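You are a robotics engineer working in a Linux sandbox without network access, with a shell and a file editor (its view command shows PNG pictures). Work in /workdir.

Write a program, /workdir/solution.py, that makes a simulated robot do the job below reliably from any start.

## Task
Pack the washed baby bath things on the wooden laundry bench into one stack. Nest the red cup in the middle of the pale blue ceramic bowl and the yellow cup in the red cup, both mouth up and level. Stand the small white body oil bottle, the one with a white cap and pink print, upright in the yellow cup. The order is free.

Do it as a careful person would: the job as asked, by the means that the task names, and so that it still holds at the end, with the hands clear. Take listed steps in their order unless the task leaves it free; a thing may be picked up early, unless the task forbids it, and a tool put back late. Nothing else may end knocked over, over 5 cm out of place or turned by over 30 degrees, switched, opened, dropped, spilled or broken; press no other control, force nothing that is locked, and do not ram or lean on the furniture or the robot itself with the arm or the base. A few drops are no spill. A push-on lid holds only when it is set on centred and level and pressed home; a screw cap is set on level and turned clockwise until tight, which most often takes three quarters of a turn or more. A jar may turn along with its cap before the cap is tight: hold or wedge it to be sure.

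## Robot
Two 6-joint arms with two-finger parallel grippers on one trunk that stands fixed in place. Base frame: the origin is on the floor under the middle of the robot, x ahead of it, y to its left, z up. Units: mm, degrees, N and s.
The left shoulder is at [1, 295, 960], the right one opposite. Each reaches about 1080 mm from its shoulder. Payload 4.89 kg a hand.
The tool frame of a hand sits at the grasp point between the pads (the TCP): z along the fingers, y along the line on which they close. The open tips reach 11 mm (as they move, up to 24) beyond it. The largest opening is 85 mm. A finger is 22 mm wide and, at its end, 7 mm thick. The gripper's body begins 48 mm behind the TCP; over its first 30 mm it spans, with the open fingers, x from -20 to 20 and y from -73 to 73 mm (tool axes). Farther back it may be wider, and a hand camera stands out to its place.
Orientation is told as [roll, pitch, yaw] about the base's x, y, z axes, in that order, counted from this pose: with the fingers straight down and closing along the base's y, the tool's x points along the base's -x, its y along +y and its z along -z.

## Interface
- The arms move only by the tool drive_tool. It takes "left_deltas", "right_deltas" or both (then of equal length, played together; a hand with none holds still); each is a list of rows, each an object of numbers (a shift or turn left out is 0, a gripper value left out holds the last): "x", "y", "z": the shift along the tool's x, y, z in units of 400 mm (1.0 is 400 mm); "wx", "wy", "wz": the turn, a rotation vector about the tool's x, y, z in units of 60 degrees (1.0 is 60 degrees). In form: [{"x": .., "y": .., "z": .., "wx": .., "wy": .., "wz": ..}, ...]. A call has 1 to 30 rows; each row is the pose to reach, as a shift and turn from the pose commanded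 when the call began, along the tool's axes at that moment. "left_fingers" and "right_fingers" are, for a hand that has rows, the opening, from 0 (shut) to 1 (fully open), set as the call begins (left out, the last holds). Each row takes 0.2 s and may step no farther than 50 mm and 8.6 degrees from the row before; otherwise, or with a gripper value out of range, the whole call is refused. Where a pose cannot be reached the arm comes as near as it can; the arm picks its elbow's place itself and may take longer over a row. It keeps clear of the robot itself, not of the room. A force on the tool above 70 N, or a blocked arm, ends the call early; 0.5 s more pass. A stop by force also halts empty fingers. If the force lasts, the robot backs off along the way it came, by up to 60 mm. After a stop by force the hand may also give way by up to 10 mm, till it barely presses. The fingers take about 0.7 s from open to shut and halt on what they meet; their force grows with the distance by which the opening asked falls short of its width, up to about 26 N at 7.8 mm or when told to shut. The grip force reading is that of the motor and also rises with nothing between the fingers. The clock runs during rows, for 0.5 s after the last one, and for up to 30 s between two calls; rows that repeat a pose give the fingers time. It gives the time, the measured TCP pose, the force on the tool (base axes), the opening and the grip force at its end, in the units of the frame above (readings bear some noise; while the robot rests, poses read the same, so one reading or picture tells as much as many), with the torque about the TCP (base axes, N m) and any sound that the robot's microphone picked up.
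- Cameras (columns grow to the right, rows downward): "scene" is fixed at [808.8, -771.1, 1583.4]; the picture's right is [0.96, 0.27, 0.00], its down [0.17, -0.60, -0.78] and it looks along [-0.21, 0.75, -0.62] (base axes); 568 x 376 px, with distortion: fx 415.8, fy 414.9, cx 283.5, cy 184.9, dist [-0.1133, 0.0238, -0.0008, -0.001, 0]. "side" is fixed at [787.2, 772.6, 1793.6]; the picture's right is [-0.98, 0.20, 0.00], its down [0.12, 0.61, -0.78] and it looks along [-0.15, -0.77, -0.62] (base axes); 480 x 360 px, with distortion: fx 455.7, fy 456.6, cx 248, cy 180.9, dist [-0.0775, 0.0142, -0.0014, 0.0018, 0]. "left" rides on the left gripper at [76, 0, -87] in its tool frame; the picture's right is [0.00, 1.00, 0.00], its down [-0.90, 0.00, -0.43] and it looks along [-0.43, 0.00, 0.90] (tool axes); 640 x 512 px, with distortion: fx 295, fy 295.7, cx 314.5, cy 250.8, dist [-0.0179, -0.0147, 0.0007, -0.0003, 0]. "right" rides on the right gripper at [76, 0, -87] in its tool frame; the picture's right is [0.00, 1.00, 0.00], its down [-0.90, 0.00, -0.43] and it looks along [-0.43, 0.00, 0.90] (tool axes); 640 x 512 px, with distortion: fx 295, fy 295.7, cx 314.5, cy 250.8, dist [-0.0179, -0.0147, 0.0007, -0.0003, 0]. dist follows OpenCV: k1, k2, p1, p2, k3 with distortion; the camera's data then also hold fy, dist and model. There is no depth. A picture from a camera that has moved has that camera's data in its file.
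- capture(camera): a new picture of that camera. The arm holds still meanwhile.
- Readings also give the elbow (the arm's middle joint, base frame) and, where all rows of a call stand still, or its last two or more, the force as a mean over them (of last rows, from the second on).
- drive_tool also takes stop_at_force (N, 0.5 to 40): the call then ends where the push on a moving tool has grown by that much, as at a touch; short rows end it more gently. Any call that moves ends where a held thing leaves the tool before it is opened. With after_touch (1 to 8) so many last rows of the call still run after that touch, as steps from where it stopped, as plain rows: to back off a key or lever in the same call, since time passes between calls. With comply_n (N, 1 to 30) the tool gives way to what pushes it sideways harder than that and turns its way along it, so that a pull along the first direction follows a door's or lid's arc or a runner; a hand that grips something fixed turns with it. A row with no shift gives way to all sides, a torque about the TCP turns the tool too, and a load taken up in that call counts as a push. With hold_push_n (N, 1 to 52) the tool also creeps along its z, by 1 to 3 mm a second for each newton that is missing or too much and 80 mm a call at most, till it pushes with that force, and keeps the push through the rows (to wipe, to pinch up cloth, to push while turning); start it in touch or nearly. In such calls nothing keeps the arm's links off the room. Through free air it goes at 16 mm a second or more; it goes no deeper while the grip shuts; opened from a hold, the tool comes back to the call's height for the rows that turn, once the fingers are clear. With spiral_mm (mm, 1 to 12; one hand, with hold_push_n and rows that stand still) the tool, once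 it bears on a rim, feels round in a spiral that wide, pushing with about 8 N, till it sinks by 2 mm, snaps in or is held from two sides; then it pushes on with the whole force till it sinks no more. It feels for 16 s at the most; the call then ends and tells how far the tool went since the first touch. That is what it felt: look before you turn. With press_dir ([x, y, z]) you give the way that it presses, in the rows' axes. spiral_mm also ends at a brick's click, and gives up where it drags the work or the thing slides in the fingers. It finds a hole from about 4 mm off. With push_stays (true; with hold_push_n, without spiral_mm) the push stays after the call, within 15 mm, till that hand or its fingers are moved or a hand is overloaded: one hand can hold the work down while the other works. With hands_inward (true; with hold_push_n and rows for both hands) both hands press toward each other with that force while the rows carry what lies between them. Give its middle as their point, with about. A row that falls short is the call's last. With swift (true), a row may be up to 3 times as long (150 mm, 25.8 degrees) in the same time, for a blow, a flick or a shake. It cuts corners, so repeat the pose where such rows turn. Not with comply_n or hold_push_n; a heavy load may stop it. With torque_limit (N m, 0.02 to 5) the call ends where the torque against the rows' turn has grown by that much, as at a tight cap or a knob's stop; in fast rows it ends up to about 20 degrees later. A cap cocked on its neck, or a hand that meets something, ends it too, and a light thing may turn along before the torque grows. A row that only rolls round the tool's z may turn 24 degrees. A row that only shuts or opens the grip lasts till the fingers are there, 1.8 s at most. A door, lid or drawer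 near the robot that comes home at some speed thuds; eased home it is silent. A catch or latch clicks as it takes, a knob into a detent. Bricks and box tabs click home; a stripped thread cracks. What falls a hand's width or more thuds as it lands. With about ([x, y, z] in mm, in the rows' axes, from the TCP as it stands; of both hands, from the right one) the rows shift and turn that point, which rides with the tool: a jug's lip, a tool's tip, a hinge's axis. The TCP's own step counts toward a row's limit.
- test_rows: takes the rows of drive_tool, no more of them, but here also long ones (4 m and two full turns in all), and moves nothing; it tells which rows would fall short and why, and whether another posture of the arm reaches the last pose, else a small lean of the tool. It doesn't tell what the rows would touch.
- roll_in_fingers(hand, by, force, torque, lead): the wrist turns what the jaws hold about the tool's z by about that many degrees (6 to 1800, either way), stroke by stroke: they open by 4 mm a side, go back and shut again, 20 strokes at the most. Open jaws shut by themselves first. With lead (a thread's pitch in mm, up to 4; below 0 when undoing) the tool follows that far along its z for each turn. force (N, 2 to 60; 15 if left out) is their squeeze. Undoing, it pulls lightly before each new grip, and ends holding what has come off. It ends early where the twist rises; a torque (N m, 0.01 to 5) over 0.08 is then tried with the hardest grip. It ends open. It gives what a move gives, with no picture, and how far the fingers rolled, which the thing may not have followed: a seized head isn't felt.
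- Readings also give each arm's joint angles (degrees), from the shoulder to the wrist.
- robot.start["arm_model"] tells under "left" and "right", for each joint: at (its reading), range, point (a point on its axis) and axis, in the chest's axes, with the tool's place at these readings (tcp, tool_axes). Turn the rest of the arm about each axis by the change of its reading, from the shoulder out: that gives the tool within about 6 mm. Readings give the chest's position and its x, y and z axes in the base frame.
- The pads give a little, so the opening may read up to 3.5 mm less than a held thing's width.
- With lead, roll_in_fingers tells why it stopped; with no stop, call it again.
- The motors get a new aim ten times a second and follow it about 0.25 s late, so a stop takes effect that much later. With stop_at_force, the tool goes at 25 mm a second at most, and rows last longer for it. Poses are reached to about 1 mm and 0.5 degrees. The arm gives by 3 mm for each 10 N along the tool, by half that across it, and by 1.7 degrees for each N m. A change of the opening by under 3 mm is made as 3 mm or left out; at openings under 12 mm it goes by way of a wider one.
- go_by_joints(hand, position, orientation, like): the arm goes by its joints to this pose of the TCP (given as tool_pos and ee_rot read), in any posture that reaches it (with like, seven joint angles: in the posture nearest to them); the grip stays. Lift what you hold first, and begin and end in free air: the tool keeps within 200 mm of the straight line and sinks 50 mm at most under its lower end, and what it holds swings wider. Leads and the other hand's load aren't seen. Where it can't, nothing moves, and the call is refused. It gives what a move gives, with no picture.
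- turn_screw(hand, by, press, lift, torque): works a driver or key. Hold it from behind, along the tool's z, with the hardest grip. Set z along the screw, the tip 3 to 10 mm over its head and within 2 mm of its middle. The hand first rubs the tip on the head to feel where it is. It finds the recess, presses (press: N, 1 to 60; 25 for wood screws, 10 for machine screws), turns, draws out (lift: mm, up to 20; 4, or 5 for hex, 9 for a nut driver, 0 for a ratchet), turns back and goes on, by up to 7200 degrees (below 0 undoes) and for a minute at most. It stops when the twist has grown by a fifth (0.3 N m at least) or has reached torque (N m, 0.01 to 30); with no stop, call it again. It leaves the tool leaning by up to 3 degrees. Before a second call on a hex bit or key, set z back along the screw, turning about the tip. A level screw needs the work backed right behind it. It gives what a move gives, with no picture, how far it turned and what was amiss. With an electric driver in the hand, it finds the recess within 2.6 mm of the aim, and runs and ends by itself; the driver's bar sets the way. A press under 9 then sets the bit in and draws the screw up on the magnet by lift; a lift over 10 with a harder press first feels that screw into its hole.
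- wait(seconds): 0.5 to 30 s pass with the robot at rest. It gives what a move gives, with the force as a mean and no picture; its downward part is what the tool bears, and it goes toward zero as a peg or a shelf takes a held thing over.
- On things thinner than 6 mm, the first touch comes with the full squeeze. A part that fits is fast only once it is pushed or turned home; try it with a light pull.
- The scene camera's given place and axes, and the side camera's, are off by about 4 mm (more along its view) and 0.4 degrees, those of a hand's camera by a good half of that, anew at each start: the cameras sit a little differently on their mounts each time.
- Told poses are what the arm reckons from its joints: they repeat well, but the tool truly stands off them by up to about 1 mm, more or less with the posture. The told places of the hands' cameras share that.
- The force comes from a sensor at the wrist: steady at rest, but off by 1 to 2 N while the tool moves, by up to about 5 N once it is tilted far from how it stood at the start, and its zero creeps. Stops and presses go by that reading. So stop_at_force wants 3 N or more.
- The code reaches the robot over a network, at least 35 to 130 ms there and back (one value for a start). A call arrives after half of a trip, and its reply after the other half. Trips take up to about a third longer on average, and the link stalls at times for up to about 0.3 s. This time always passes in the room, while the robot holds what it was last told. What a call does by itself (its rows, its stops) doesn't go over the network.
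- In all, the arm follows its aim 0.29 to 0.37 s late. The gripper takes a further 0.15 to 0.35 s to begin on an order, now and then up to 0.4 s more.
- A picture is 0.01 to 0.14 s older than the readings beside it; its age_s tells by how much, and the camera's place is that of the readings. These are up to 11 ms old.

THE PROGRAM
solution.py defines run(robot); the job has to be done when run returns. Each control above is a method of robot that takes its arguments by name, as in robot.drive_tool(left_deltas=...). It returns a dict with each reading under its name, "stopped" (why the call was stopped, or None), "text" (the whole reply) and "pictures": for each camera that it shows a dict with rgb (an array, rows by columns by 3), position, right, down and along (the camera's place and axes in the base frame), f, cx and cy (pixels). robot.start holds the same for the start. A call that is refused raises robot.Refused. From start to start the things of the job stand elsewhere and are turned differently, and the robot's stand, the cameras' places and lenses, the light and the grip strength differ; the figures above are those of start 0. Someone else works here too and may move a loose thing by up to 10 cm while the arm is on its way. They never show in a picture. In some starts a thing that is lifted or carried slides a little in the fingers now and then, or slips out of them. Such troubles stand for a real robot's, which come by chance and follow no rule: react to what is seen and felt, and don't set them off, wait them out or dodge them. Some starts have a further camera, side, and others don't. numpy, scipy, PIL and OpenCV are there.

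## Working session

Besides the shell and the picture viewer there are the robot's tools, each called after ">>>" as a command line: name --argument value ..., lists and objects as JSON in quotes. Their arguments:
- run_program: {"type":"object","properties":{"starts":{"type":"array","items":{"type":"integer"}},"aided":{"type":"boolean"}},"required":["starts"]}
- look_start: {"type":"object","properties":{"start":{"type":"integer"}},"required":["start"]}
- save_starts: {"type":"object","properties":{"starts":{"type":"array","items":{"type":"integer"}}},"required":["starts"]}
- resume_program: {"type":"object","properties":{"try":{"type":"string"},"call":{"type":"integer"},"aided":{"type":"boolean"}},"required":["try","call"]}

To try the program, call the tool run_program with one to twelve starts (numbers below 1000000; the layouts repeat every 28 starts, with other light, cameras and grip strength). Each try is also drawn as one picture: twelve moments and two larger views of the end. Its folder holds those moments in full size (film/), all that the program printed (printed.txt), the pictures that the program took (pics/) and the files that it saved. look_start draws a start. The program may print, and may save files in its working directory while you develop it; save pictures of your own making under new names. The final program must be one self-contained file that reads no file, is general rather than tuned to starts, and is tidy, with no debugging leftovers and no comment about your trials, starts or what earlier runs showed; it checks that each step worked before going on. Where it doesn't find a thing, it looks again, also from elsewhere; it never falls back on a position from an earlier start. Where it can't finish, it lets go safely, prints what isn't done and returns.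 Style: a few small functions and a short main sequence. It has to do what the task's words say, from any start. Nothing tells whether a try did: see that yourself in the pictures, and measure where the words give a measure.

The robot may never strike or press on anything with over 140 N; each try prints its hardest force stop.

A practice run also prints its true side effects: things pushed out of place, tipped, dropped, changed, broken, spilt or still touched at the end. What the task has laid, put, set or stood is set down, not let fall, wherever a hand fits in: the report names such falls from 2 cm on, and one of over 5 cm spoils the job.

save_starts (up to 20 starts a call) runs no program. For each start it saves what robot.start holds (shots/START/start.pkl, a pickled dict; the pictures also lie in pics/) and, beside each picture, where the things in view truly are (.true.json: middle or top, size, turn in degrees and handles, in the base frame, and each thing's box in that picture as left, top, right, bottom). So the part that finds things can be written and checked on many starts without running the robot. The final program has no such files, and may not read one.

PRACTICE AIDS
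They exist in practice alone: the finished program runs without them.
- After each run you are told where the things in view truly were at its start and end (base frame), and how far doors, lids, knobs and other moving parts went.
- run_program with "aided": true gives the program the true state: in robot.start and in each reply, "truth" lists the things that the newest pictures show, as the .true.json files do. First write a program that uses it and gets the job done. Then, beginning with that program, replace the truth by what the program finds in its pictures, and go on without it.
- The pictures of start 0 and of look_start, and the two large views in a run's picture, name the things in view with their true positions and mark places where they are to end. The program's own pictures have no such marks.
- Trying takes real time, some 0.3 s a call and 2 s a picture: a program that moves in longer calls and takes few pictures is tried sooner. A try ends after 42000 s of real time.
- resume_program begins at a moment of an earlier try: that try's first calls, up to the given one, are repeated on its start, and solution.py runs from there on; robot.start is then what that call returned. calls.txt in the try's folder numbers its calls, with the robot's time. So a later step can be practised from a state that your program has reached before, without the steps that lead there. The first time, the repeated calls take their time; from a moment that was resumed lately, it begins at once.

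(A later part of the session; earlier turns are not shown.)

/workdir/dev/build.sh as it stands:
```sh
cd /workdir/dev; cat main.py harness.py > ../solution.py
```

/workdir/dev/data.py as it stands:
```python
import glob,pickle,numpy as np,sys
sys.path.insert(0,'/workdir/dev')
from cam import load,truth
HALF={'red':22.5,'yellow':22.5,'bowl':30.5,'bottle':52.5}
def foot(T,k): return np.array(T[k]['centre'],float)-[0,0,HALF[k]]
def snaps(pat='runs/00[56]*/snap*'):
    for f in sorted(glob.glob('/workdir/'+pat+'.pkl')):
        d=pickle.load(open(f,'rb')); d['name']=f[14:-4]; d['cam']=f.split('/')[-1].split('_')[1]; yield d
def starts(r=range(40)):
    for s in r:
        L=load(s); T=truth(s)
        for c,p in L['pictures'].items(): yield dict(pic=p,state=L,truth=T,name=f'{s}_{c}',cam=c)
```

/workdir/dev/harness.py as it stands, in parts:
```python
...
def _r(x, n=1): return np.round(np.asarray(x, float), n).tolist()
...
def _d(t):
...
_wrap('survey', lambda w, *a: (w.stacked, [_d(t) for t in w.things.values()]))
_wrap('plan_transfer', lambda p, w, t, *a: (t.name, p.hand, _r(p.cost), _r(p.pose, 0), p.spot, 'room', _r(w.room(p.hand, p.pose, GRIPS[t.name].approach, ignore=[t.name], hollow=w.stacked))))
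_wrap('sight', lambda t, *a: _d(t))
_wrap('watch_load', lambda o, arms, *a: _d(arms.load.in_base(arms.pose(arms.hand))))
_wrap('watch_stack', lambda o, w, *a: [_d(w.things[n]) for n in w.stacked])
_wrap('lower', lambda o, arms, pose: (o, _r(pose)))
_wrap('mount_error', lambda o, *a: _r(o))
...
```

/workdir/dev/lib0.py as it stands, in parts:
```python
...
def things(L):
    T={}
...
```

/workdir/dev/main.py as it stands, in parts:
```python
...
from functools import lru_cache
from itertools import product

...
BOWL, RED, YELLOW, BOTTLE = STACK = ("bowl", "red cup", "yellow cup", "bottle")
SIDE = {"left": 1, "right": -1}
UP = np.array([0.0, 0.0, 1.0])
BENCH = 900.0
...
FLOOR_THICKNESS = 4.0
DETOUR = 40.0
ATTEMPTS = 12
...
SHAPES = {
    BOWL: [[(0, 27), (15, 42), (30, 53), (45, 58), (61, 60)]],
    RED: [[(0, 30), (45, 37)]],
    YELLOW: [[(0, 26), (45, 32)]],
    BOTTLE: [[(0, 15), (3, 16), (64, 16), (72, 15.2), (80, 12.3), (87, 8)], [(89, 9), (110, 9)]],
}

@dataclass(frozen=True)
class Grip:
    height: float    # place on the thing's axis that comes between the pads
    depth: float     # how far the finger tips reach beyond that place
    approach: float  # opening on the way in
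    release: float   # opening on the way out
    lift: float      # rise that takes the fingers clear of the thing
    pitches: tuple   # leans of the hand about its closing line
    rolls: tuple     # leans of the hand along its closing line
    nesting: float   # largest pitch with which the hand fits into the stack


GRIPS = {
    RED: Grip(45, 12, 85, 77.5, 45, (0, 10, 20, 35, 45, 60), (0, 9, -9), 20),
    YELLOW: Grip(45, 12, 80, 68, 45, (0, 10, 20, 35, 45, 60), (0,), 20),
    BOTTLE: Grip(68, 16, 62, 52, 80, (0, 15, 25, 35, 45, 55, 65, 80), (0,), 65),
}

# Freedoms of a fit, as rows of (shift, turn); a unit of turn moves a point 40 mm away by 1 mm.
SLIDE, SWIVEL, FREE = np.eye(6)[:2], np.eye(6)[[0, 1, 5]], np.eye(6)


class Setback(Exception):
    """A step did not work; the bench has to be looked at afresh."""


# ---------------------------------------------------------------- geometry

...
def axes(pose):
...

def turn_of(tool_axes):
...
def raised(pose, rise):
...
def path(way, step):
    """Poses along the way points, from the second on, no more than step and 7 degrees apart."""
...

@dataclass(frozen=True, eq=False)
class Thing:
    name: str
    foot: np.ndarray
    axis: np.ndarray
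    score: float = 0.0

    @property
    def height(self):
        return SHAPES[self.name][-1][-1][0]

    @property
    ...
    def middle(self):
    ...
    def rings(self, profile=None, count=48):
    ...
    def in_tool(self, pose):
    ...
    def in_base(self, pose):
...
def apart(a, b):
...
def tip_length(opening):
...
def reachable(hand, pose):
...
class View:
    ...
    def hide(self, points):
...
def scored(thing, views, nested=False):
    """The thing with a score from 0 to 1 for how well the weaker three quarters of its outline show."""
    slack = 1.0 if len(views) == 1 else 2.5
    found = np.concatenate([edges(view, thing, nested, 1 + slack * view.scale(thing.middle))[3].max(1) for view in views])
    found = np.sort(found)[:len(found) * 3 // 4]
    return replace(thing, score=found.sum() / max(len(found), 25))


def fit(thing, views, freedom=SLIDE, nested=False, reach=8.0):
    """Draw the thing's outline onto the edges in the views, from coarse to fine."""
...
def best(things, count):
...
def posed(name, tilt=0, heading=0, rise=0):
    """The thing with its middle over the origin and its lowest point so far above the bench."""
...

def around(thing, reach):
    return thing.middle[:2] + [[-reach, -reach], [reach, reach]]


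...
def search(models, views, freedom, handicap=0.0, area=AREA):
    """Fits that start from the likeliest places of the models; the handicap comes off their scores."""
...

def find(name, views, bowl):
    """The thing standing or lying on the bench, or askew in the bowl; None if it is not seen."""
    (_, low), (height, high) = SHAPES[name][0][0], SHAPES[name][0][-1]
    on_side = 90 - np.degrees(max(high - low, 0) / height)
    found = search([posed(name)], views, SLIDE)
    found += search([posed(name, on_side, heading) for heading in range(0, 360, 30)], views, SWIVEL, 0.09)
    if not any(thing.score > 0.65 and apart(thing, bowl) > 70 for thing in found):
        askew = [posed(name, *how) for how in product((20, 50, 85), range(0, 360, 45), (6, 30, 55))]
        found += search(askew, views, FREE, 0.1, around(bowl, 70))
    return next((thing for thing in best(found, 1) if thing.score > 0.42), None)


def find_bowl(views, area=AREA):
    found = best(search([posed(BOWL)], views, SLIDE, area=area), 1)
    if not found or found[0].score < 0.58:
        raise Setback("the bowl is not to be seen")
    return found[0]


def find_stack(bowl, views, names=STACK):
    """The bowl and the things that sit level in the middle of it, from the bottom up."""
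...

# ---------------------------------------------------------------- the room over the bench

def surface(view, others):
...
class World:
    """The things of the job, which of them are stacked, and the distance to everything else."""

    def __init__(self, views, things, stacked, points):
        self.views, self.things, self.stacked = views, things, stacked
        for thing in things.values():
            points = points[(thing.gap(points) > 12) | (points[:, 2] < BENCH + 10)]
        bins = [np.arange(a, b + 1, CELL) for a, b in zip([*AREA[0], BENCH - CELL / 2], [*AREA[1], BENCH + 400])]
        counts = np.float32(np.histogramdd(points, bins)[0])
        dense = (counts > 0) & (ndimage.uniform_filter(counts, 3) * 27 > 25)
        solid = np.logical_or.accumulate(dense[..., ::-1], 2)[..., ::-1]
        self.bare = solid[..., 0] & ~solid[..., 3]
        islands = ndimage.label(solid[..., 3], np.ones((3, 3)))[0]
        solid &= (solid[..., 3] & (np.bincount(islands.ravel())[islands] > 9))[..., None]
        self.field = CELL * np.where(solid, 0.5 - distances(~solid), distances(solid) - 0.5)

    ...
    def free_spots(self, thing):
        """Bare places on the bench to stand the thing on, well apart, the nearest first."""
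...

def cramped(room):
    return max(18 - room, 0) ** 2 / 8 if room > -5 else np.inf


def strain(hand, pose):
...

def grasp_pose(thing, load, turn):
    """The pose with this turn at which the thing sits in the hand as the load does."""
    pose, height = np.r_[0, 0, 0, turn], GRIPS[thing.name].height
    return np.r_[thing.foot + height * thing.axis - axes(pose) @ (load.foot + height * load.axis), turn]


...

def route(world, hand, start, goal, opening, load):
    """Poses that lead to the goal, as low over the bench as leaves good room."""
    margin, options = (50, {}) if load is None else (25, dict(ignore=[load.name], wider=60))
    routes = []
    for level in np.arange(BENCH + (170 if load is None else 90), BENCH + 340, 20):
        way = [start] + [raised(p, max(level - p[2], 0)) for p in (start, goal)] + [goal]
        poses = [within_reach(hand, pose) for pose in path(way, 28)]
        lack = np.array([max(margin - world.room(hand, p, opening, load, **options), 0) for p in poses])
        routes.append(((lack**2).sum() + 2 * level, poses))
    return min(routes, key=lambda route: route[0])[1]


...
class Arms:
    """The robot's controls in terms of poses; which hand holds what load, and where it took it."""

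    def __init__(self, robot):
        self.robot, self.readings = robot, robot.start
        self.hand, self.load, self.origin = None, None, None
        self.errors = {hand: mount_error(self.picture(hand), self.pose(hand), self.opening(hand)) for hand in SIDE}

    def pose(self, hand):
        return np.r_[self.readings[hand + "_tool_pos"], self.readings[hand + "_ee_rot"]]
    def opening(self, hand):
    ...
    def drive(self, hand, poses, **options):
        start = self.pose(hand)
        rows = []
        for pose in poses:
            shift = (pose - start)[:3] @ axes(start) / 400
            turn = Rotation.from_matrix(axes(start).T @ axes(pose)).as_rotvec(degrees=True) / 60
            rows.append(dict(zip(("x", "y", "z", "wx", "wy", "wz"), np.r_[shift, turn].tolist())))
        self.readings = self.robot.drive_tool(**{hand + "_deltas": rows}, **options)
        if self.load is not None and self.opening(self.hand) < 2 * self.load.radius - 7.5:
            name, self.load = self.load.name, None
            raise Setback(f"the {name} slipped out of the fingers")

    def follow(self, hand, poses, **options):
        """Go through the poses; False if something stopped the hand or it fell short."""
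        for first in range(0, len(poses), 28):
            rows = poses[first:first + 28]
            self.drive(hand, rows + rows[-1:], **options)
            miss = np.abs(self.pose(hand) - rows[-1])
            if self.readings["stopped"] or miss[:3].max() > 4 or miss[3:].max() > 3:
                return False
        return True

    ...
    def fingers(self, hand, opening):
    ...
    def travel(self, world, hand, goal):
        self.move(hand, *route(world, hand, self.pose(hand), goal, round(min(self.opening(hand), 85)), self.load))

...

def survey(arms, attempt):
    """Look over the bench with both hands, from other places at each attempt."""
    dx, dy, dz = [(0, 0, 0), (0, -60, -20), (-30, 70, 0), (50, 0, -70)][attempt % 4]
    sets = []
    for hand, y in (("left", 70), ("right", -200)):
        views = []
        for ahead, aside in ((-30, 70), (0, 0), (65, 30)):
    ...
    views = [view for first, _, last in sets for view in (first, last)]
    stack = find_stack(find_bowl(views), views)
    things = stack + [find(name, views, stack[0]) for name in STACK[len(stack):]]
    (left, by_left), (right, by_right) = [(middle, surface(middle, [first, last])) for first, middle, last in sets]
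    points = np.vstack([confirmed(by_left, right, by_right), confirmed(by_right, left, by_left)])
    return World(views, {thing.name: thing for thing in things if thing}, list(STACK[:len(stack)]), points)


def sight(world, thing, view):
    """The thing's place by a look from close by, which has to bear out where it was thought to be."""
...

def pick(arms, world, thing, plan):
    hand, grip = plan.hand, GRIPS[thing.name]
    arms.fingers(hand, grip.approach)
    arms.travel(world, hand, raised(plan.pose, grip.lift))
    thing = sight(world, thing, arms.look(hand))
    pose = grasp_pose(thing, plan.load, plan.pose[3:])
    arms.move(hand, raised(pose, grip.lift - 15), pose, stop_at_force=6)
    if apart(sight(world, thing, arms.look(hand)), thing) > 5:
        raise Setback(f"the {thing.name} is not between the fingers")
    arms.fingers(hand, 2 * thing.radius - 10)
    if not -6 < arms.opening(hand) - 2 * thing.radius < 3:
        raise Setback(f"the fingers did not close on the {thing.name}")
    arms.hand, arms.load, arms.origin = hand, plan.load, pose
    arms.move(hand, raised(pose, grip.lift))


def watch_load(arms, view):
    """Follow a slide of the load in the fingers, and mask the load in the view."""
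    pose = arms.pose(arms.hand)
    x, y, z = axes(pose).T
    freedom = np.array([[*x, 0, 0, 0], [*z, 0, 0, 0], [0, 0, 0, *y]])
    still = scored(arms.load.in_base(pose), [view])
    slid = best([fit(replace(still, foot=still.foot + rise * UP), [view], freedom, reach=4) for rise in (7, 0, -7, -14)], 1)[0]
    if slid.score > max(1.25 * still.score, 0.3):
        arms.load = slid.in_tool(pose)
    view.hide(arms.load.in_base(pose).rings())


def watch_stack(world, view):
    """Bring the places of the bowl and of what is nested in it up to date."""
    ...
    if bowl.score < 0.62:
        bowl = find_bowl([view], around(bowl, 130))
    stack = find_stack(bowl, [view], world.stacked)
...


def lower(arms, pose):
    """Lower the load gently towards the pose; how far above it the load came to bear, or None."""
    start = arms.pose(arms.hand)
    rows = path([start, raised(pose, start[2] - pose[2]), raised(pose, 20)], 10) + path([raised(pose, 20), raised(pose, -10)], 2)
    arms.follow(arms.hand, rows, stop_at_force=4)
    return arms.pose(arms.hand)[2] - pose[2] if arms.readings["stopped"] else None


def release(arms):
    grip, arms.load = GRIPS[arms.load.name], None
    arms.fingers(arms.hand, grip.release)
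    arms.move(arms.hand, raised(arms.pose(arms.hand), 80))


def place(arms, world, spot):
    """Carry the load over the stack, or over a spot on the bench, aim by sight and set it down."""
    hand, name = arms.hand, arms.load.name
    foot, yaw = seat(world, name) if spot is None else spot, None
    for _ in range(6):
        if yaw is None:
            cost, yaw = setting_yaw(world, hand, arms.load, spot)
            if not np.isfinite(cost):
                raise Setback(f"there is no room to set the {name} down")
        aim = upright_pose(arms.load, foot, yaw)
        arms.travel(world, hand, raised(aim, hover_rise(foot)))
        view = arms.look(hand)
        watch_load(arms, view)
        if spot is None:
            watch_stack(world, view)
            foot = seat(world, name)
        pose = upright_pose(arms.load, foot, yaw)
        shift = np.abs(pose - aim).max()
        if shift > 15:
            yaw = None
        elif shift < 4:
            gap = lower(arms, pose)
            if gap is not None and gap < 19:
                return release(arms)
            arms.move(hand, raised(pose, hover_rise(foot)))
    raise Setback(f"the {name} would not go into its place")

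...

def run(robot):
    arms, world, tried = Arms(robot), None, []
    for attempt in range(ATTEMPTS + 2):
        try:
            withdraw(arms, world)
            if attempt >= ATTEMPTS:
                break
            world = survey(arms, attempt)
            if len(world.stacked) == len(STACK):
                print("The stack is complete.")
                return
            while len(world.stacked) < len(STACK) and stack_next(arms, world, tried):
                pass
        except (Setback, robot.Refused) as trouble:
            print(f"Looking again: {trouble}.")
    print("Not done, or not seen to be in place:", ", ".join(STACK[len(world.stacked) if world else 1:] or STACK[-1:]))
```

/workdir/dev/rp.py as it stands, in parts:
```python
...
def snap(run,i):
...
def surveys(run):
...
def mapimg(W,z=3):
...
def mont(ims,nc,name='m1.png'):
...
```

```bash
cd /workdir/dev; cp main.py main_v3.py; for s in 130 132 136 137; do echo == $s; grep -A400 'DROP' ../runs/013_start$s/log.txt | grep -E '^(plan_transfer|!!|lower|sight|          \*)' | cut -c1-200 | head -14; done
python - <<'E'
s=open('main.py').read()
def rep(a,b,n=1):
    global s
    assert s.count(a)==n,(a,s.count(a)); s=s.replace(a,b)
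def between(a,b,new):
    global s
    i=s.index(a); j=s.index(b,i); s=s[:i]+new+s[j:]

between('@dataclass(frozen=True)\nclass Grip','# Freedoms of a fit','''@dataclass(frozen=True)
class Grip:
    name: str
    height: float        # place on the thing's axis that comes between the pads
    width: float         # of the thing at that place
    depth: float         # how far the finger tips reach beyond that place
    approach: float      # opening on the way in
    release: float       # opening on the way out
    lift: float          # rise that takes the fingers clear of the thing
    pitches: tuple       # leans of the hand about its closing line
    nesting: float = -1  # largest pitch with which the hand fits into the stack
    rolls: tuple = (0,)  # leans of the hand along its closing line
    cost: float = 40     # high for the grips that serve a fallen thing in a tight place


GRIPS = [
    Grip(RED, 45, 74, 12, 85, 77.5, 45, (0, 10, 20, 35, 45, 60), 20, rolls=(0, 9, -9), cost=0),
    Grip(RED, 20, 68, 5, 78, 78, 70, (70, 85)),
    Grip(YELLOW, 45, 64, 12, 80, 68, 45, (0, 10, 20, 35, 45, 60), 20, cost=0),
    Grip(YELLOW, 20, 58, 5, 70, 70, 70, (70, 85)),
    Grip(BOTTLE, 68, 32, 16, 62, 52, 80, (0, 15, 25, 35, 45, 55, 65, 80), 65, cost=0),
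    Grip(BOTTLE, 62, 32, 10, 42, 52, 80, (25, 45, 65, 80), 45),
    Grip(BOTTLE, 100, 18, 8, 30, 40, 80, (25, 45, 65, 80), 80),
    Grip(BOTTLE, 20, 32, 8, 42, 52, 80, (40, 50)),
]

''')
rep('max(len(found), 25))','max(len(found), 20 * len(views)))')
rep('''def around(thing, reach):
    return thing.middle[:2] + [[-reach, -reach], [reach, reach]]
''','''def around(places, reach):
    return np.array([np.min(places, 0)[:2] - reach, np.max(places, 0)[:2] + reach])
''')
rep('around(bowl, 130)','around([bowl.foot], 130)')
between('def find(name, views, bowl):','def find_bowl','''def find(name, views, trail):
    """The thing standing or lying on the bench, or askew along the trail of its last carry; None if not seen."""
    (_, low), (height, high) = SHAPES[name][0][0], SHAPES[name][0][-1]
    on_side = 90 - np.degrees(max(high - low, 0) / height)
    found = search([posed(name)], views, SLIDE)
    found += search([posed(name, on_side, heading) for heading in range(0, 360, 30)], views, SWIVEL, 0.09)
    if trail:
        askew = [posed(name, *how) for how in product((20, 50, 85), range(0, 360, 45), (6, 30, 55))]
        found += search(askew, views, FREE, 0.1, around(trail, 110))
    return next((thing for thing in best(found, 1) if thing.score > 0.42), None)


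''')
rep('''# ---------------------------------------------------------------- the room over the bench
''','''def find_all(views, trails):
    """The stack and the loose things; what has fallen onto the stack is masked to see what is under it."""
    bowl = find_bowl(views)
    loose = [find(name, views, trails.get(name)) for name in STACK[len(find_stack(bowl, views)):]]
    loose = {thing.name: thing for thing in loose if thing}
    for view, thing in product(views, loose.values()):
        if apart(thing, bowl) < bowl.radius:
            view.hide(thing.rings())
    return find_stack(bowl, views, list(takewhile(lambda name: name not in loose, STACK))), list(loose.values())


# ---------------------------------------------------------------- the room over the bench
''')
rep('from itertools import product','from itertools import product, takewhile')
rep('''    def __init__(self, views, things, stacked, points):
        self.views, self.things, self.stacked = views, things, stacked
        for thing in things.values():
''','''    def __init__(self, views, stack, loose, points):
        self.views, self.stacked = views, [thing.name for thing in stack]
        self.things = {thing.name: thing for thing in stack + loose}
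        for thing in stack + loose:
''')
between('    stack = find_stack(find_bowl(views), views)','    (left, by_left)','    stack, loose = find_all(views, trails)\n')
rep('World(views, {thing.name: thing for thing in things if thing}, list(STACK[:len(stack)]), points)','World(views, stack, loose, points)')
rep('def survey(arms, attempt):','def survey(arms, attempt, trails):')

between('@dataclass(frozen=True, eq=False)\nclass Plan','def cramped','''@dataclass(frozen=True, eq=False)
class Plan:
    hand: str
    grip: Grip
    load: Thing              # the thing in the tool's frame, once it is held
    cost: float
    pose: np.ndarray = None  # of the hand at the pick
    spot: np.ndarray = None  # place on the bench for the thing, or None for the stack


''')
between('def grasp_pose','def route','''def grasp_pose(thing, plan, turn):
    """The pose with this turn at which the thing sits in the hand as planned."""
    pinch = plan.load.foot + plan.grip.height * plan.load.axis
    return np.r_[thing.foot + plan.grip.height * thing.axis - axes(np.r_[0, 0, 0, turn]) @ pinch, turn]


def upright_turn(load, yaw):
    x, y, z = load.axis
    return np.r_[np.degrees([np.arctan2(y, abs(z)), np.arcsin(np.clip(x, -1, 1))]), yaw]


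def setting_pose(load, foot, yaw):
    """The pose with this yaw that stands the load on the given place; a cup rights itself from a lean."""
    turn = upright_turn(load, yaw)
    turn[1] = turn[1] if load.name == BOTTLE else np.clip(turn[1], -60, 60)
    return np.r_[foot - axes(np.r_[0, 0, 0, turn]) @ load.foot, turn]


def holds(name):
    """The ways to hold the thing, and for each whether it fits into the stack."""
    for hand, grip in product(SIDE, [grip for grip in GRIPS if grip.name == name]):
        for pitch, roll in product(sorted({s * p for p in grip.pitches for s in (1, -1)}), grip.rolls):
            if not roll or abs(pitch) <= grip.nesting:
                axis = UP @ axes(np.r_[0, 0, 0, roll, pitch, 0])
                pinch = (tip_length(grip.width) - grip.depth - 0.4 * abs(roll)) * UP
                load = Thing(name, pinch - grip.height * axis, axis)
                yield Plan(hand, grip, load, grip.cost + (pitch / 20) ** 2 + abs(roll) / 3), abs(pitch) <= grip.nesting


def target(world, plan):
    """Where the load's foot is to stand."""
    if plan.spot is not None:
        return plan.spot
    return world.things[STACK[STACK.index(plan.load.name) - 1]].foot + FLOOR_THICKNESS * UP


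def hover_rise(foot):
    return BENCH + 90 - foot[2]


def setting_yaw(world, plan):
    """The cost and the yaw of the best way to set the load down."""
    foot, name, stack = target(world, plan), plan.load.name, world.stacked if plan.spot is None else []
    options = dict(ignore=[name] + (stack if name != BOTTLE else []), hollow=stack)
    ways = [(np.inf, 0)]
    for yaw in range(-165, 166, 15):
        pose = setting_pose(plan.load, foot, yaw)
        above = raised(pose, hover_rise(foot))
        if reachable(plan.hand, pose) and reachable(plan.hand, above):
            room = world.room(plan.hand, pose, plan.grip.release, **options)
            ways.append((cramped(room) + strain(plan.hand, above), yaw))
    return min(ways)


def with_pick(world, thing, plan, tried):
    """The plan with the best pose at which to take the thing; poses near those tried before cost more."""
    hand, grip, ways = plan.hand, plan.grip, [replace(plan, cost=np.inf)]
    for yaw in range(-180, 180, 10):
        tool = thing.frame @ axes(np.r_[0, 0, 0, upright_turn(plan.load, yaw)])
        if tool[2, 2] > -0.4 or abs(tool[2, 1]) > 0.3:
            continue
        pose = grasp_pose(thing, plan, turn_of(tool))
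        way = [raised(pose, rise) for rise in (0, 18, grip.lift)]
        if all(reachable(hand, p) for p in way):
            room = min(world.room(hand, p, grip.approach, ignore=[thing.name], hollow=world.stacked) for p in way)
            repeats = sum(old.hand == hand and np.abs(old.pose - pose).max() < 25 for old in tried)
            ways.append(replace(plan, cost=plan.cost + cramped(room) + strain(hand, way[-1]) + 15 * repeats, pose=pose))
    return min(ways, key=lambda way: way.cost)


def plan_transfer(world, thing, tried):
    """The best way to bring the thing into the stack, or first onto a handier spot on the bench."""
    spots = [spot for spot in world.free_spots(thing) if thing.tilt > 10 or np.linalg.norm(spot - thing.foot) > 80]
    options = []
    for hold, nests in holds(thing.name):
        plan = with_pick(world, thing, hold, tried)
        options += [plan] * nests + [replace(plan, cost=plan.cost + DETOUR + i, spot=spot) for i, spot in enumerate(spots)]
    chosen, lowest = None, np.inf
    for plan in sorted(options, key=lambda plan: plan.cost):
        if plan.cost < lowest and (cost := plan.cost + setting_yaw(world, plan)[0]) < lowest:
            chosen, lowest = plan, cost
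    if chosen is None:
        raise Setback(f"there is no room to take the {thing.name}")
    return chosen


''')
rep('''    """The robot's controls in terms of poses; which hand holds what load, and where it took it."""''','''    """The robot's controls in terms of poses, and the plan of the thing that is held."""''')
rep('''        self.robot, self.readings = robot, robot.start
        self.hand, self.load, self.origin = None, None, None
''','''        self.robot, self.readings, self.held = robot, robot.start, None
''')
rep('''        if self.load is not None and self.opening(self.hand) < 2 * self.load.radius - 7.5:
            name, self.load = self.load.name, None
''','''        if self.held and self.opening(self.held.hand) < self.held.grip.width - 7.5:
            name, self.held = self.held.load.name, None
''')
rep('miss[:3].max() > 4','miss[:3].max() > 8')
rep('''        self.move(hand, *route(world, hand, self.pose(hand), goal, round(min(self.opening(hand), 85)), self.load))''',
'''        opening, load = round(min(self.opening(hand), 85)), self.held and self.held.load
        self.move(hand, *route(world, hand, self.pose(hand), goal, opening, load))''')
between('def pick(','def watch_stack','''def pick(arms, world, thing, plan):
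    hand, grip = plan.hand, plan.grip
    arms.fingers(hand, grip.approach)
    arms.travel(world, hand, raised(plan.pose, grip.lift))
    thing = sight(world, thing, arms.look(hand))
    pose = grasp_pose(thing, plan, plan.pose[3:])
    arms.move(hand, raised(pose, grip.lift - 15), pose, stop_at_force=6)
    if apart(sight(world, thing, arms.look(hand)), thing) > 5:
        raise Setback(f"the {thing.name} is not between the fingers")
    arms.fingers(hand, grip.width - 10)
    if not -6 < arms.opening(hand) - grip.width < 3:
        raise Setback(f"the fingers did not close on the {thing.name}")
    arms.held = replace(plan, pose=pose)
    arms.move(hand, raised(pose, grip.lift))


def watch_load(arms, view):
    """Follow a slide of the load in the fingers, and mask the load in the view."""
    pose = arms.pose(arms.held.hand)
    x, y, z = axes(pose).T
    freedom = np.array([[*x, 0, 0, 0], [*z, 0, 0, 0], [0, 0, 0, *y]])
    still = scored(arms.held.load.in_base(pose), [view])
    slid = best([fit(replace(still, foot=still.foot + rise * UP), [view], freedom, reach=4) for rise in (7, 0, -7, -14)], 1)[0]
    if slid.score > max(1.25 * still.score, 0.3):
        arms.held = replace(arms.held, load=slid.in_tool(pose))
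    view.hide(arms.held.load.in_base(pose).rings())


''')
between('def lower(','def run(','''def lower(arms, pose):
    """Lower the load gently towards the pose; True if it came to bear at about that height."""
    hand = arms.held.hand
    start, near = arms.pose(hand), raised(pose, 20)
    rows = path([start, raised(pose, start[2] - pose[2]), near], 10) + path([near, raised(pose, -10)], 2)
    arms.follow(hand, rows, stop_at_force=4)
    return bool(arms.readings["stopped"]) and arms.pose(hand)[2] - pose[2] < 19


def release(arms):
    plan, arms.held = arms.held, None
    arms.fingers(plan.hand, plan.grip.release)
    arms.move(plan.hand, raised(arms.pose(plan.hand), 80))


def place(arms, world):
    """Carry the load over its place, aim by sight and set it down."""
    hand, name, yaw = arms.held.hand, arms.held.load.name, None
    for _ in range(6):
        if yaw is None:
            cost, yaw = setting_yaw(world, arms.held)
            if not np.isfinite(cost):
                raise Setback(f"there is no room to set the {name} down")
        foot = target(world, arms.held)
        aim = setting_pose(arms.held.load, foot, yaw)
        arms.travel(world, hand, raised(aim, hover_rise(foot)))
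        view = arms.look(hand)
        watch_load(arms, view)
        if arms.held.spot is None:
            watch_stack(world, view)
        pose = setting_pose(arms.held.load, target(world, arms.held), yaw)
        shift = np.abs(pose - aim).max()
        if shift > 15:
            yaw = None
        elif shift < 4:
            if lower(arms, pose):
                return release(arms)
            arms.move(hand, raised(pose, hover_rise(foot)))
    raise Setback(f"the {name} would not go into its place")


def build(arms, world, tried, trails):
    """Add the missing things to the stack, as far as can be done without a fresh survey."""
    for name in STACK[len(world.stacked):]:
        if name not in world.things:
            raise Setback(f"the {name} is not to be seen")
        plan = plan_transfer(world, world.things[name], tried)
        tried.append(plan)
        arms.park("left" if plan.hand == "right" else "right")
        pick(arms, world, world.things[name], plan)
        trails[name] = [world.things[name].middle, target(world, plan)]
        place(arms, world)
        if plan.spot is not None:
            return
        world.stacked.append(name)
        watch_stack(world, arms.look(plan.hand))


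def withdraw(arms, world):
    """Put whatever is still held back where it was taken, and take both hands away."""
    if arms.held:
        arms.travel(world, arms.held.hand, raised(arms.held.pose, arms.held.grip.lift))
        lower(arms, arms.held.pose)
        release(arms)
    for hand in SIDE:
        arms.park(hand)


''')
s=s[:s.index('def run(')]+'''def run(robot):
    arms, world, tried, trails, missing = Arms(robot), None, [], {}, STACK[1:]
    for attempt in range(ATTEMPTS + 2):
        try:
            withdraw(arms, world)
            if attempt >= ATTEMPTS:
                break
            world = survey(arms, attempt, trails)
            missing = STACK[len(world.stacked):]
            if not missing:
                print("The stack is complete.")
                return
            build(arms, world, tried, trails)
        except (Setback, robot.Refused) as trouble:
            print(f"Looking again: {trouble}.")
    print(f"Not done: at the last look the stack still lacked the {', the '.join(missing)}.")
'''
open('main.py','w').write(s)
h=open('harness.py').read()
h=h.replace("_r(p.pose, 0), p.spot, 'room', _r(w.room(p.hand, p.pose, GRIPS[t.name].approach,","_r(p.pose, 0), p.spot, 'grip', p.grip.height, _r(upright_turn(p.load, 0)[1], 0), 'room', _r(w.room(p.hand, p.pose, p.grip.approach,")
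h=h.replace("_d(arms.load.in_base(arms.pose(arms.hand)))","_d(arms.held.load.in_base(arms.pose(arms.held.hand)))")
h=h.replace("(o, _r(pose)))","(bool(o), _r(arms.pose(arms.held.hand)[2] - pose[2]), _r(pose)))")
open('harness.py','w').write(h)
E
cat > t16.py <<'E'
from sets import *
import time,resource,sys
for a in sys.argv[1:]:
    run,k=a.split(':'); run=glob.glob(f'/workdir/runs/{run.replace("_","_start")}')[0].split('/')[-1]; V=[view(run,i) for i in surveys(run)[int(k)]]
    class A:
        def __init__(s): s.V=list(V)
        def move(s,*a): pass
        def park(s,*a): pass
        def look(s,h): return s.V.pop(0)
    T0=snap(run,5)['truth']; T=V[-1].truth
    trails={n:[np.array(T0[n]['centre']),np.array(T['bowl']['centre'])] for n in S.STACK[1:] if np.abs(np.subtract(T0[n]['centre'],T[n]['centre'])).max()>10}
    t=time.time(); W=S.survey(A(),0,trails); t1=time.time()
    print(a,W.stacked,[(n,np.round(x.middle-T[n]['centre']).tolist(),round(x.tilt),T[n]['tilt'],round(float(x.score),2)) for n,x in W.things.items()],round(t1-t,1),resource.getrusage(0).ru_maxrss//1024)
    for n in S.STACK[len(W.stacked):]:
        t=time.time()
        try: p=S.plan_transfer(W,W.things[n],[])
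        except (S.Setback,KeyError) as e: print('  ',e); break
        print('  ',n,p.hand,round(p.cost,1),np.round(p.pose),p.spot,'grip',p.grip.height,S.upright_turn(p.load,0)[1].round(),round(W.room(p.hand,p.pose,p.grip.approach,ignore=[n],hollow=W.stacked),1),round(time.time()-t,1))
        W.things[n]=S.Thing(n,S.target(W,S.replace(p,spot=None)),S.UP); W.stacked.append(n)
E
python t16.py 013_131:1 013_133:1 013_134:1 013_134:3 013_135:1 013_135:2 013_138:2 013_138:5 013_139:1 013_139:2 012_116:0
```

```text
== 130
!! DROP red cup 15
          * red cup [735.0, 107.0, 927.0, 0]
plan_transfer ('yellow cup', 'right', 1.0, [714.0, -231.0, 951.0, 0.0, -20.0, 0.0], None, 'room', 38.8)
sight yellow cup@[715.0, -231.0, 922.0] tilt 0 sc 0.88 err [0.1, -0.6, -0.5]
sight yellow cup@[716.0, -231.0, 922.0] tilt 0 sc 0.80 err [0.6, -0.6, -0.5]
          * yellow cup [715.0, -231.0, 967.0, 0]
          * yellow cup [736.0, 106.0, 1011.0, 0]
          * yellow cup [734.0, 107.0, 942.0, 0]
lower (np.float64(11.386636372982139), [732.8, 105.2, 958.8, 0.0, -20.0, 30.0])
          * yellow cup [734.0, 107.0, 931.0, 0]
plan_transfer ('bottle', 'left', 10.6, [875.0, 14.0, 975.0, 0.0, -25.0, -20.0], None, 'room', 39.9)
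sight bottle@[879.0, 13.0, 955.0] tilt 0 sc 0.61 err [0.8, 0.5, 0.5]
sight bottle@[880.0, 14.0, 955.0] tilt 0 sc 0.61 err [1.6, 0.7, 0.5]
          * bottle [878.0, 14.0, 1032.0, 0]
== 132
!! DROP yellow cup 15
          * yellow cup [763.0, 2.0, 931.0, 0]
plan_transfer ('bottle', 'right', 11.6, [909.0, -35.0, 975.0, 0.0, -25.0, 20.0], None, 'room', 35.8)
sight bottle@[914.0, -34.0, 955.0] tilt 0 sc 0.65 err [-2.3, 0.3, 0.5]
sight bottle@[913.0, -34.0, 955.0] tilt 0 sc 0.66 err [-3.3, -0.1, 0.5]
          * bottle [916.0, -33.0, 1032.0, 0]
          * bottle [764.0, 2.0, 1043.0, 0]
          * bottle [763.0, 3.0, 965.0, 0]
lower (np.float64(0.5288502496665615), [757.6, 1.3, 987.1, 0.0, -25.0, 15.0])
== 136
!! DROP yellow cup 68
          * yellow cup [698.0, -48.0, 923.0, 0]
plan_transfer ('yellow cup', 'right', 0.7, [697.0, -50.0, 951.0, 0.0, -10.0, 60.0], None, 'room', 17.9)
sight yellow cup@[699.0, -47.0, 922.0] tilt 0 sc 0.68 err [0.8, 1.4, -0.5]
sight yellow cup@[699.0, -47.0, 922.0] tilt 0 sc 0.68 err [0.9, 1.3, -0.5]
          * yellow cup [698.0, -47.0, 967.0, 1]
          * yellow cup [712.0, 44.0, 1012.0, 0]
          * yellow cup [713.0, 46.0, 940.0, 0]
lower (np.float64(10.207533756965859), [713.9, 46.0, 959.1, 0.0, -10.0, 30.0])
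          * yellow cup [717.0, 44.0, 931.0, 0]
plan_transfer ('bottle', 'left', 14.6, [995.0, 115.0, 974.0, -0.0, -35.0, -20.0], None, 'room', 30.4)
sight bottle@[998.0, 113.0, 955.0] tilt 0 sc 0.71 err [-1.1, -0.9, 0.5]
sight bottle@[999.0, 113.0, 955.0] tilt 0 sc 0.70 err [-0.3, -0.7, 0.5]
          * bottle [998.0, 112.0, 952.0, 0]
== 137
!! DROP red cup 68
          * red cup [743.0, 126.0, 923.0, 0]
plan_transfer ('red cup', 'left', 2.8, [742.0, 125.0, 948.0, 0.0, -10.0, 80.0], None, 'room', 21.8)
sight red cup@[743.0, 125.0, 922.0] tilt 0 sc 0.52 err [0.4, -1.0, -0.5]
sight red cup@[743.0, 126.0, 922.0] tilt 0 sc 0.38 err [0.3, -0.3, -0.5]
          * red cup [744.0, 126.0, 967.0, 0]
          * red cup [738.0, 30.0, 1012.0, 0]
          * red cup [739.0, 30.0, 927.0, 0]
lower (np.float64(0.350284386014323), [737.1, 30.3, 952.1, 0.0, -10.0, -15.0])
plan_transfer ('yellow cup', 'right', 0.5, [704.0, -176.0, 951.0, -0.0, -10.0, 10.0], None, 'room', 40.3)
          * yellow cup [687.0, -233.0, 923.0, 0]
          * yellow cup [686.0, -235.0, 923.0, 0]
!! sight the yellow cup is not where it was
!! pick the yellow cup is not where it was
013_131:1 ['bowl'] [('bowl', [-2.0, -0.0, 0.0], 0, 0, 0.95), ('red cup', [-1.0, 2.0, -2.0], 84, 84, 0.48), ('yellow cup', [-1.0, -2.0, -0.0], 0, 0, 0.88), ('bottle', [-2.0, 1.0, 3.0], 0, 0, 0.83)] 9.3 247
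   red cup right 140.7 [733. -11. 946.  -0. -14.  46.] [ 702.5 -117.5  900. ] grip 20 70.0 -1.2 0.2
   yellow cup right 0.3 [ 676. -315.  951.    0.  -10.    0.] None grip 45 -10.0 40.3 0.5
   bottle left 5.5 [946.  41. 974.  -0. -35. -20.] None grip 68 -35.0 30.2 0.6
013_133:1 ['bowl', 'red cup'] [('bowl', [-1.0, 1.0, 0.0], 0, 0, 0.95), ('red cup', [-1.0, -0.0, -0.0], 0, 0, 0.76), ('yellow cup', [-1.0, 1.0, -0.0], 58, 57, 0.76), ('bottle', [-0.0, 1.0, 3.0], 0, 0, 0.62)] 11.0 303
   yellow cup left 24.7 [713. -61. 978.   0.  58.  64.] None grip 45 0.0 4.5 0.2
   bottle left 0.6 [792. 104. 976.   0. -15. -10.] None grip 68 -15.0 28.6 1.2
013_134:1 ['bowl', 'red cup', 'yellow cup'] [('bowl', [-0.0, -1.0, 0.0], 0, 0, 0.84), ('red cup', [-1.0, 0.0, -0.0], 0, 0, 0.55), ('yellow cup', [-0.0, -0.0, -0.0], 0, 0, 0.82), ('bottle', [2.0, 1.0, -2.0], 88, 89, 0.76)] 13.3 309
   bottle left 57.1 [743.  37. 973. -14.  43.  31.] None grip 68 -45.0 -1.6 0.2
013_134:3 ['bowl', 'red cup', 'yellow cup'] [('bowl', [0.0, -1.0, 0.0], 0, 0, 0.85), ('red cup', [-1.0, 0.0, -0.0], 0, 0, 0.56), ('yellow cup', [-0.0, -0.0, -0.0], 0, 0, 0.73), ('bottle', [2.0, 1.0, -1.0], 89, 89, 0.8)] 13.5 320
   bottle left 60.3 [741.  35. 976. -11.  24.  36.] None grip 68 -65.0 -1.5 0.2
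013_135:1 ['bowl', 'red cup', 'yellow cup'] [('bowl', [-2.0, -2.0, 0.0], 0, 0, 0.92), ('red cup', [-3.0, -0.0, -0.0], 0, 0, 0.43), ('yellow cup', [-2.0, -2.0, -0.0], 0, 0, 0.82), ('bottle', [227.0, -119.0, 24.0], 82, 91, 0.52)] 7.9 322
   bottle right 55.5 [ 906. -381.  957.   12.  -36.  -10.] None grip 100 45.0 8.8 0.2
013_135:2 ['bowl', 'red cup', 'yellow cup'] [('bowl', [-2.0, -2.0, 0.0], 0, 0, 0.94), ('red cup', [-2.0, -1.0, -0.0], 0, 0, 0.53), ('yellow cup', [-1.0, -2.0, -0.0], 0, 0, 0.86), ('bottle', [1.0, -1.0, 2.0], 90, 91, 0.8)] 7.9 322
   bottle right 32.7 [ 751. -261.  923.   -0.   25.    1.] None grip 68 -65.0 5.5 0.2
013_138:2 ['bowl', 'red cup', 'yellow cup'] [('bowl', [-1.0, -1.0, 0.0], 0, 0, 0.96), ('red cup', [-1.0, 0.0, -0.0], 0, 0, 0.54), ('yellow cup', [0.0, -0.0, -0.0], 0, 0, 0.91), ('bottle', [1.0, -1.0, 3.0], 92, 92, 0.79)] 7.8 322
   there is no room to take the bottle
013_138:5 ['bowl', 'red cup', 'yellow cup'] [('bowl', [-1.0, -1.0, 0.0], 0, 0, 0.95), ('red cup', [-0.0, -1.0, -0.0], 0, 0, 0.64), ('yellow cup', [0.0, -1.0, -0.0], 0, 0, 0.9), ('bottle', [1.0, -1.0, 3.0], 92, 92, 0.74)] 8.0 322
   there is no room to take the bottle
013_139:1 ['bowl'] [('bowl', [-2.0, -1.0, 0.0], 0, 0, 0.95), ('red cup', [-3.0, -2.0, 4.0], 82, 83, 0.49), ('yellow cup', [-1.0, 1.0, -0.0], 0, 0, 0.88), ('bottle', [-5.0, -0.0, 3.0], 0, 0, 0.7)] 10.1 325
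   red cup right 105.4 [683. -35. 946.  -0. -37.  17.] [ 657.5 -122.5  900. ] grip 45 45.0 -4.0 0.2
   yellow cup right 0.0 [ 712. -409.  951.    0.    0.  -10.] None grip 45 0.0 42.1 0.5
   bottle right 3.8 [ 935. -244.  976.   -0.  -15.   10.] None grip 68 -15.0 28.4 0.7
013_139:2 ['bowl'] [('bowl', [-3.0, -1.0, 0.0], 0, 0, 0.94), ('red cup', [-3.0, -0.0, 4.0], 83, 83, 0.57), ('yellow cup', [-1.0, 1.0, -0.0], 0, 0, 0.9), ('bottle', [-4.0, 0.0, 3.0], 0, 0, 0.72)] 10.5 326
   red cup right 102.3 [683. -34. 945.  -0. -38.  17.] [ 657.5 -122.5  900. ] grip 45 45.0 -3.4 0.2
   yellow cup right 0.0 [ 712. -409.  951.    0.    0.  -10.] None grip 45 0.0 42.1 0.5
   bottle right 3.8 [ 936. -243.  976.   -0.  -15.   10.] None grip 68 -15.0 27.5 0.7
012_116:0 ['bowl'] [('bowl', [-0.0, -0.0, 0.0], 0, 0, 0.93), ('red cup', [-1.0, -1.0, -0.0], 0, 0, 0.69), ('yellow cup', [-1.0, -1.0, -0.0], 0, 0, 0.87), ('bottle', [1.0, 0.0, 3.0], 0, 0, 0.51)] 8.7 326
   red cup left 18.0 [871.  48. 945.  -9.  10.  50.] None grip 45 10.0 10.8 0.6
   yellow cup right 0.0 [ 607. -219.  951.    0.    0.   10.] None grip 45 0.0 42.1 0.7
   bottle left 3.3 [796.  54. 976.   0.   0. -20.] None grip 68 0.0 52.6 1.2
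```

```bash
cd /workdir/dev; cat > t20.py <<'E'
from sets import *
import sys
run,k=sys.argv[1].split(':'); run=run.replace('_','_start'); V=[view(run,i) for i in surveys(run)[int(k)]]
class A:
    def __init__(s): s.V=list(V)
    def move(s,*a): pass
    def park(s,*a): pass
    def look(s,h): return s.V.pop(0)
T0=snap(run,5)['truth']; T=V[-1].truth
trails={n:[np.array(T0[n]['centre']),np.array(T['bowl']['centre'])] for n in S.STACK[1:] if np.abs(np.subtract(T0[n]['centre'],T[n]['centre'])).max()>10}
W=S.survey(A(),0,trails); th=W.things[S.STACK[len(W.stacked)]]; print(th, W.free_spots(th))
S.cramped=lambda r:max(18-r,0)**2/8
for h,n in S.holds(th.name):
    p=S.with_pick(W,th,h,[])
    if p.pose is not None:
        print(p.hand,p.grip.height,S.upright_turn(p.load,0)[1].round(),round(p.cost),p.pose.round(),round(W.room(p.hand,p.pose,p.grip.approach,ignore=[th.name],hollow=W.stacked),1),[round(min(S.setting_yaw(W,S.replace(p,spot=s))[0],999)) for s in W.free_spots(th)[:4]])
im,px=mapimg(W,4); cv2.line(im,px(th.foot),px(th.foot+th.axis*th.height),(255,255,255),2); mont([im],1)
E
python t20.py 013_138:2
```

```text
Thing(name='bottle', foot=array([769.78087799, -61.15688989, 919.88499763]), axis=array([ 0.99231851, -0.11687178, -0.04055805]), score=np.float64(0.7921573197705934)) [array([832.5, -37.5, 900. ]), array([767.5, -67.5, 900. ]), array([902.5, -47.5, 900. ]), array([ 762.5, -137.5,  900. ]), array([802.5,  27.5, 900. ]), array([872.5,  22.5, 900. ]), array([ 927.5, -117.5,  900. ]), array([702.5, -97.5, 900. ]), array([ 767.5, -207.5,  900. ]), array([942.5,  32.5, 900. ])]
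```

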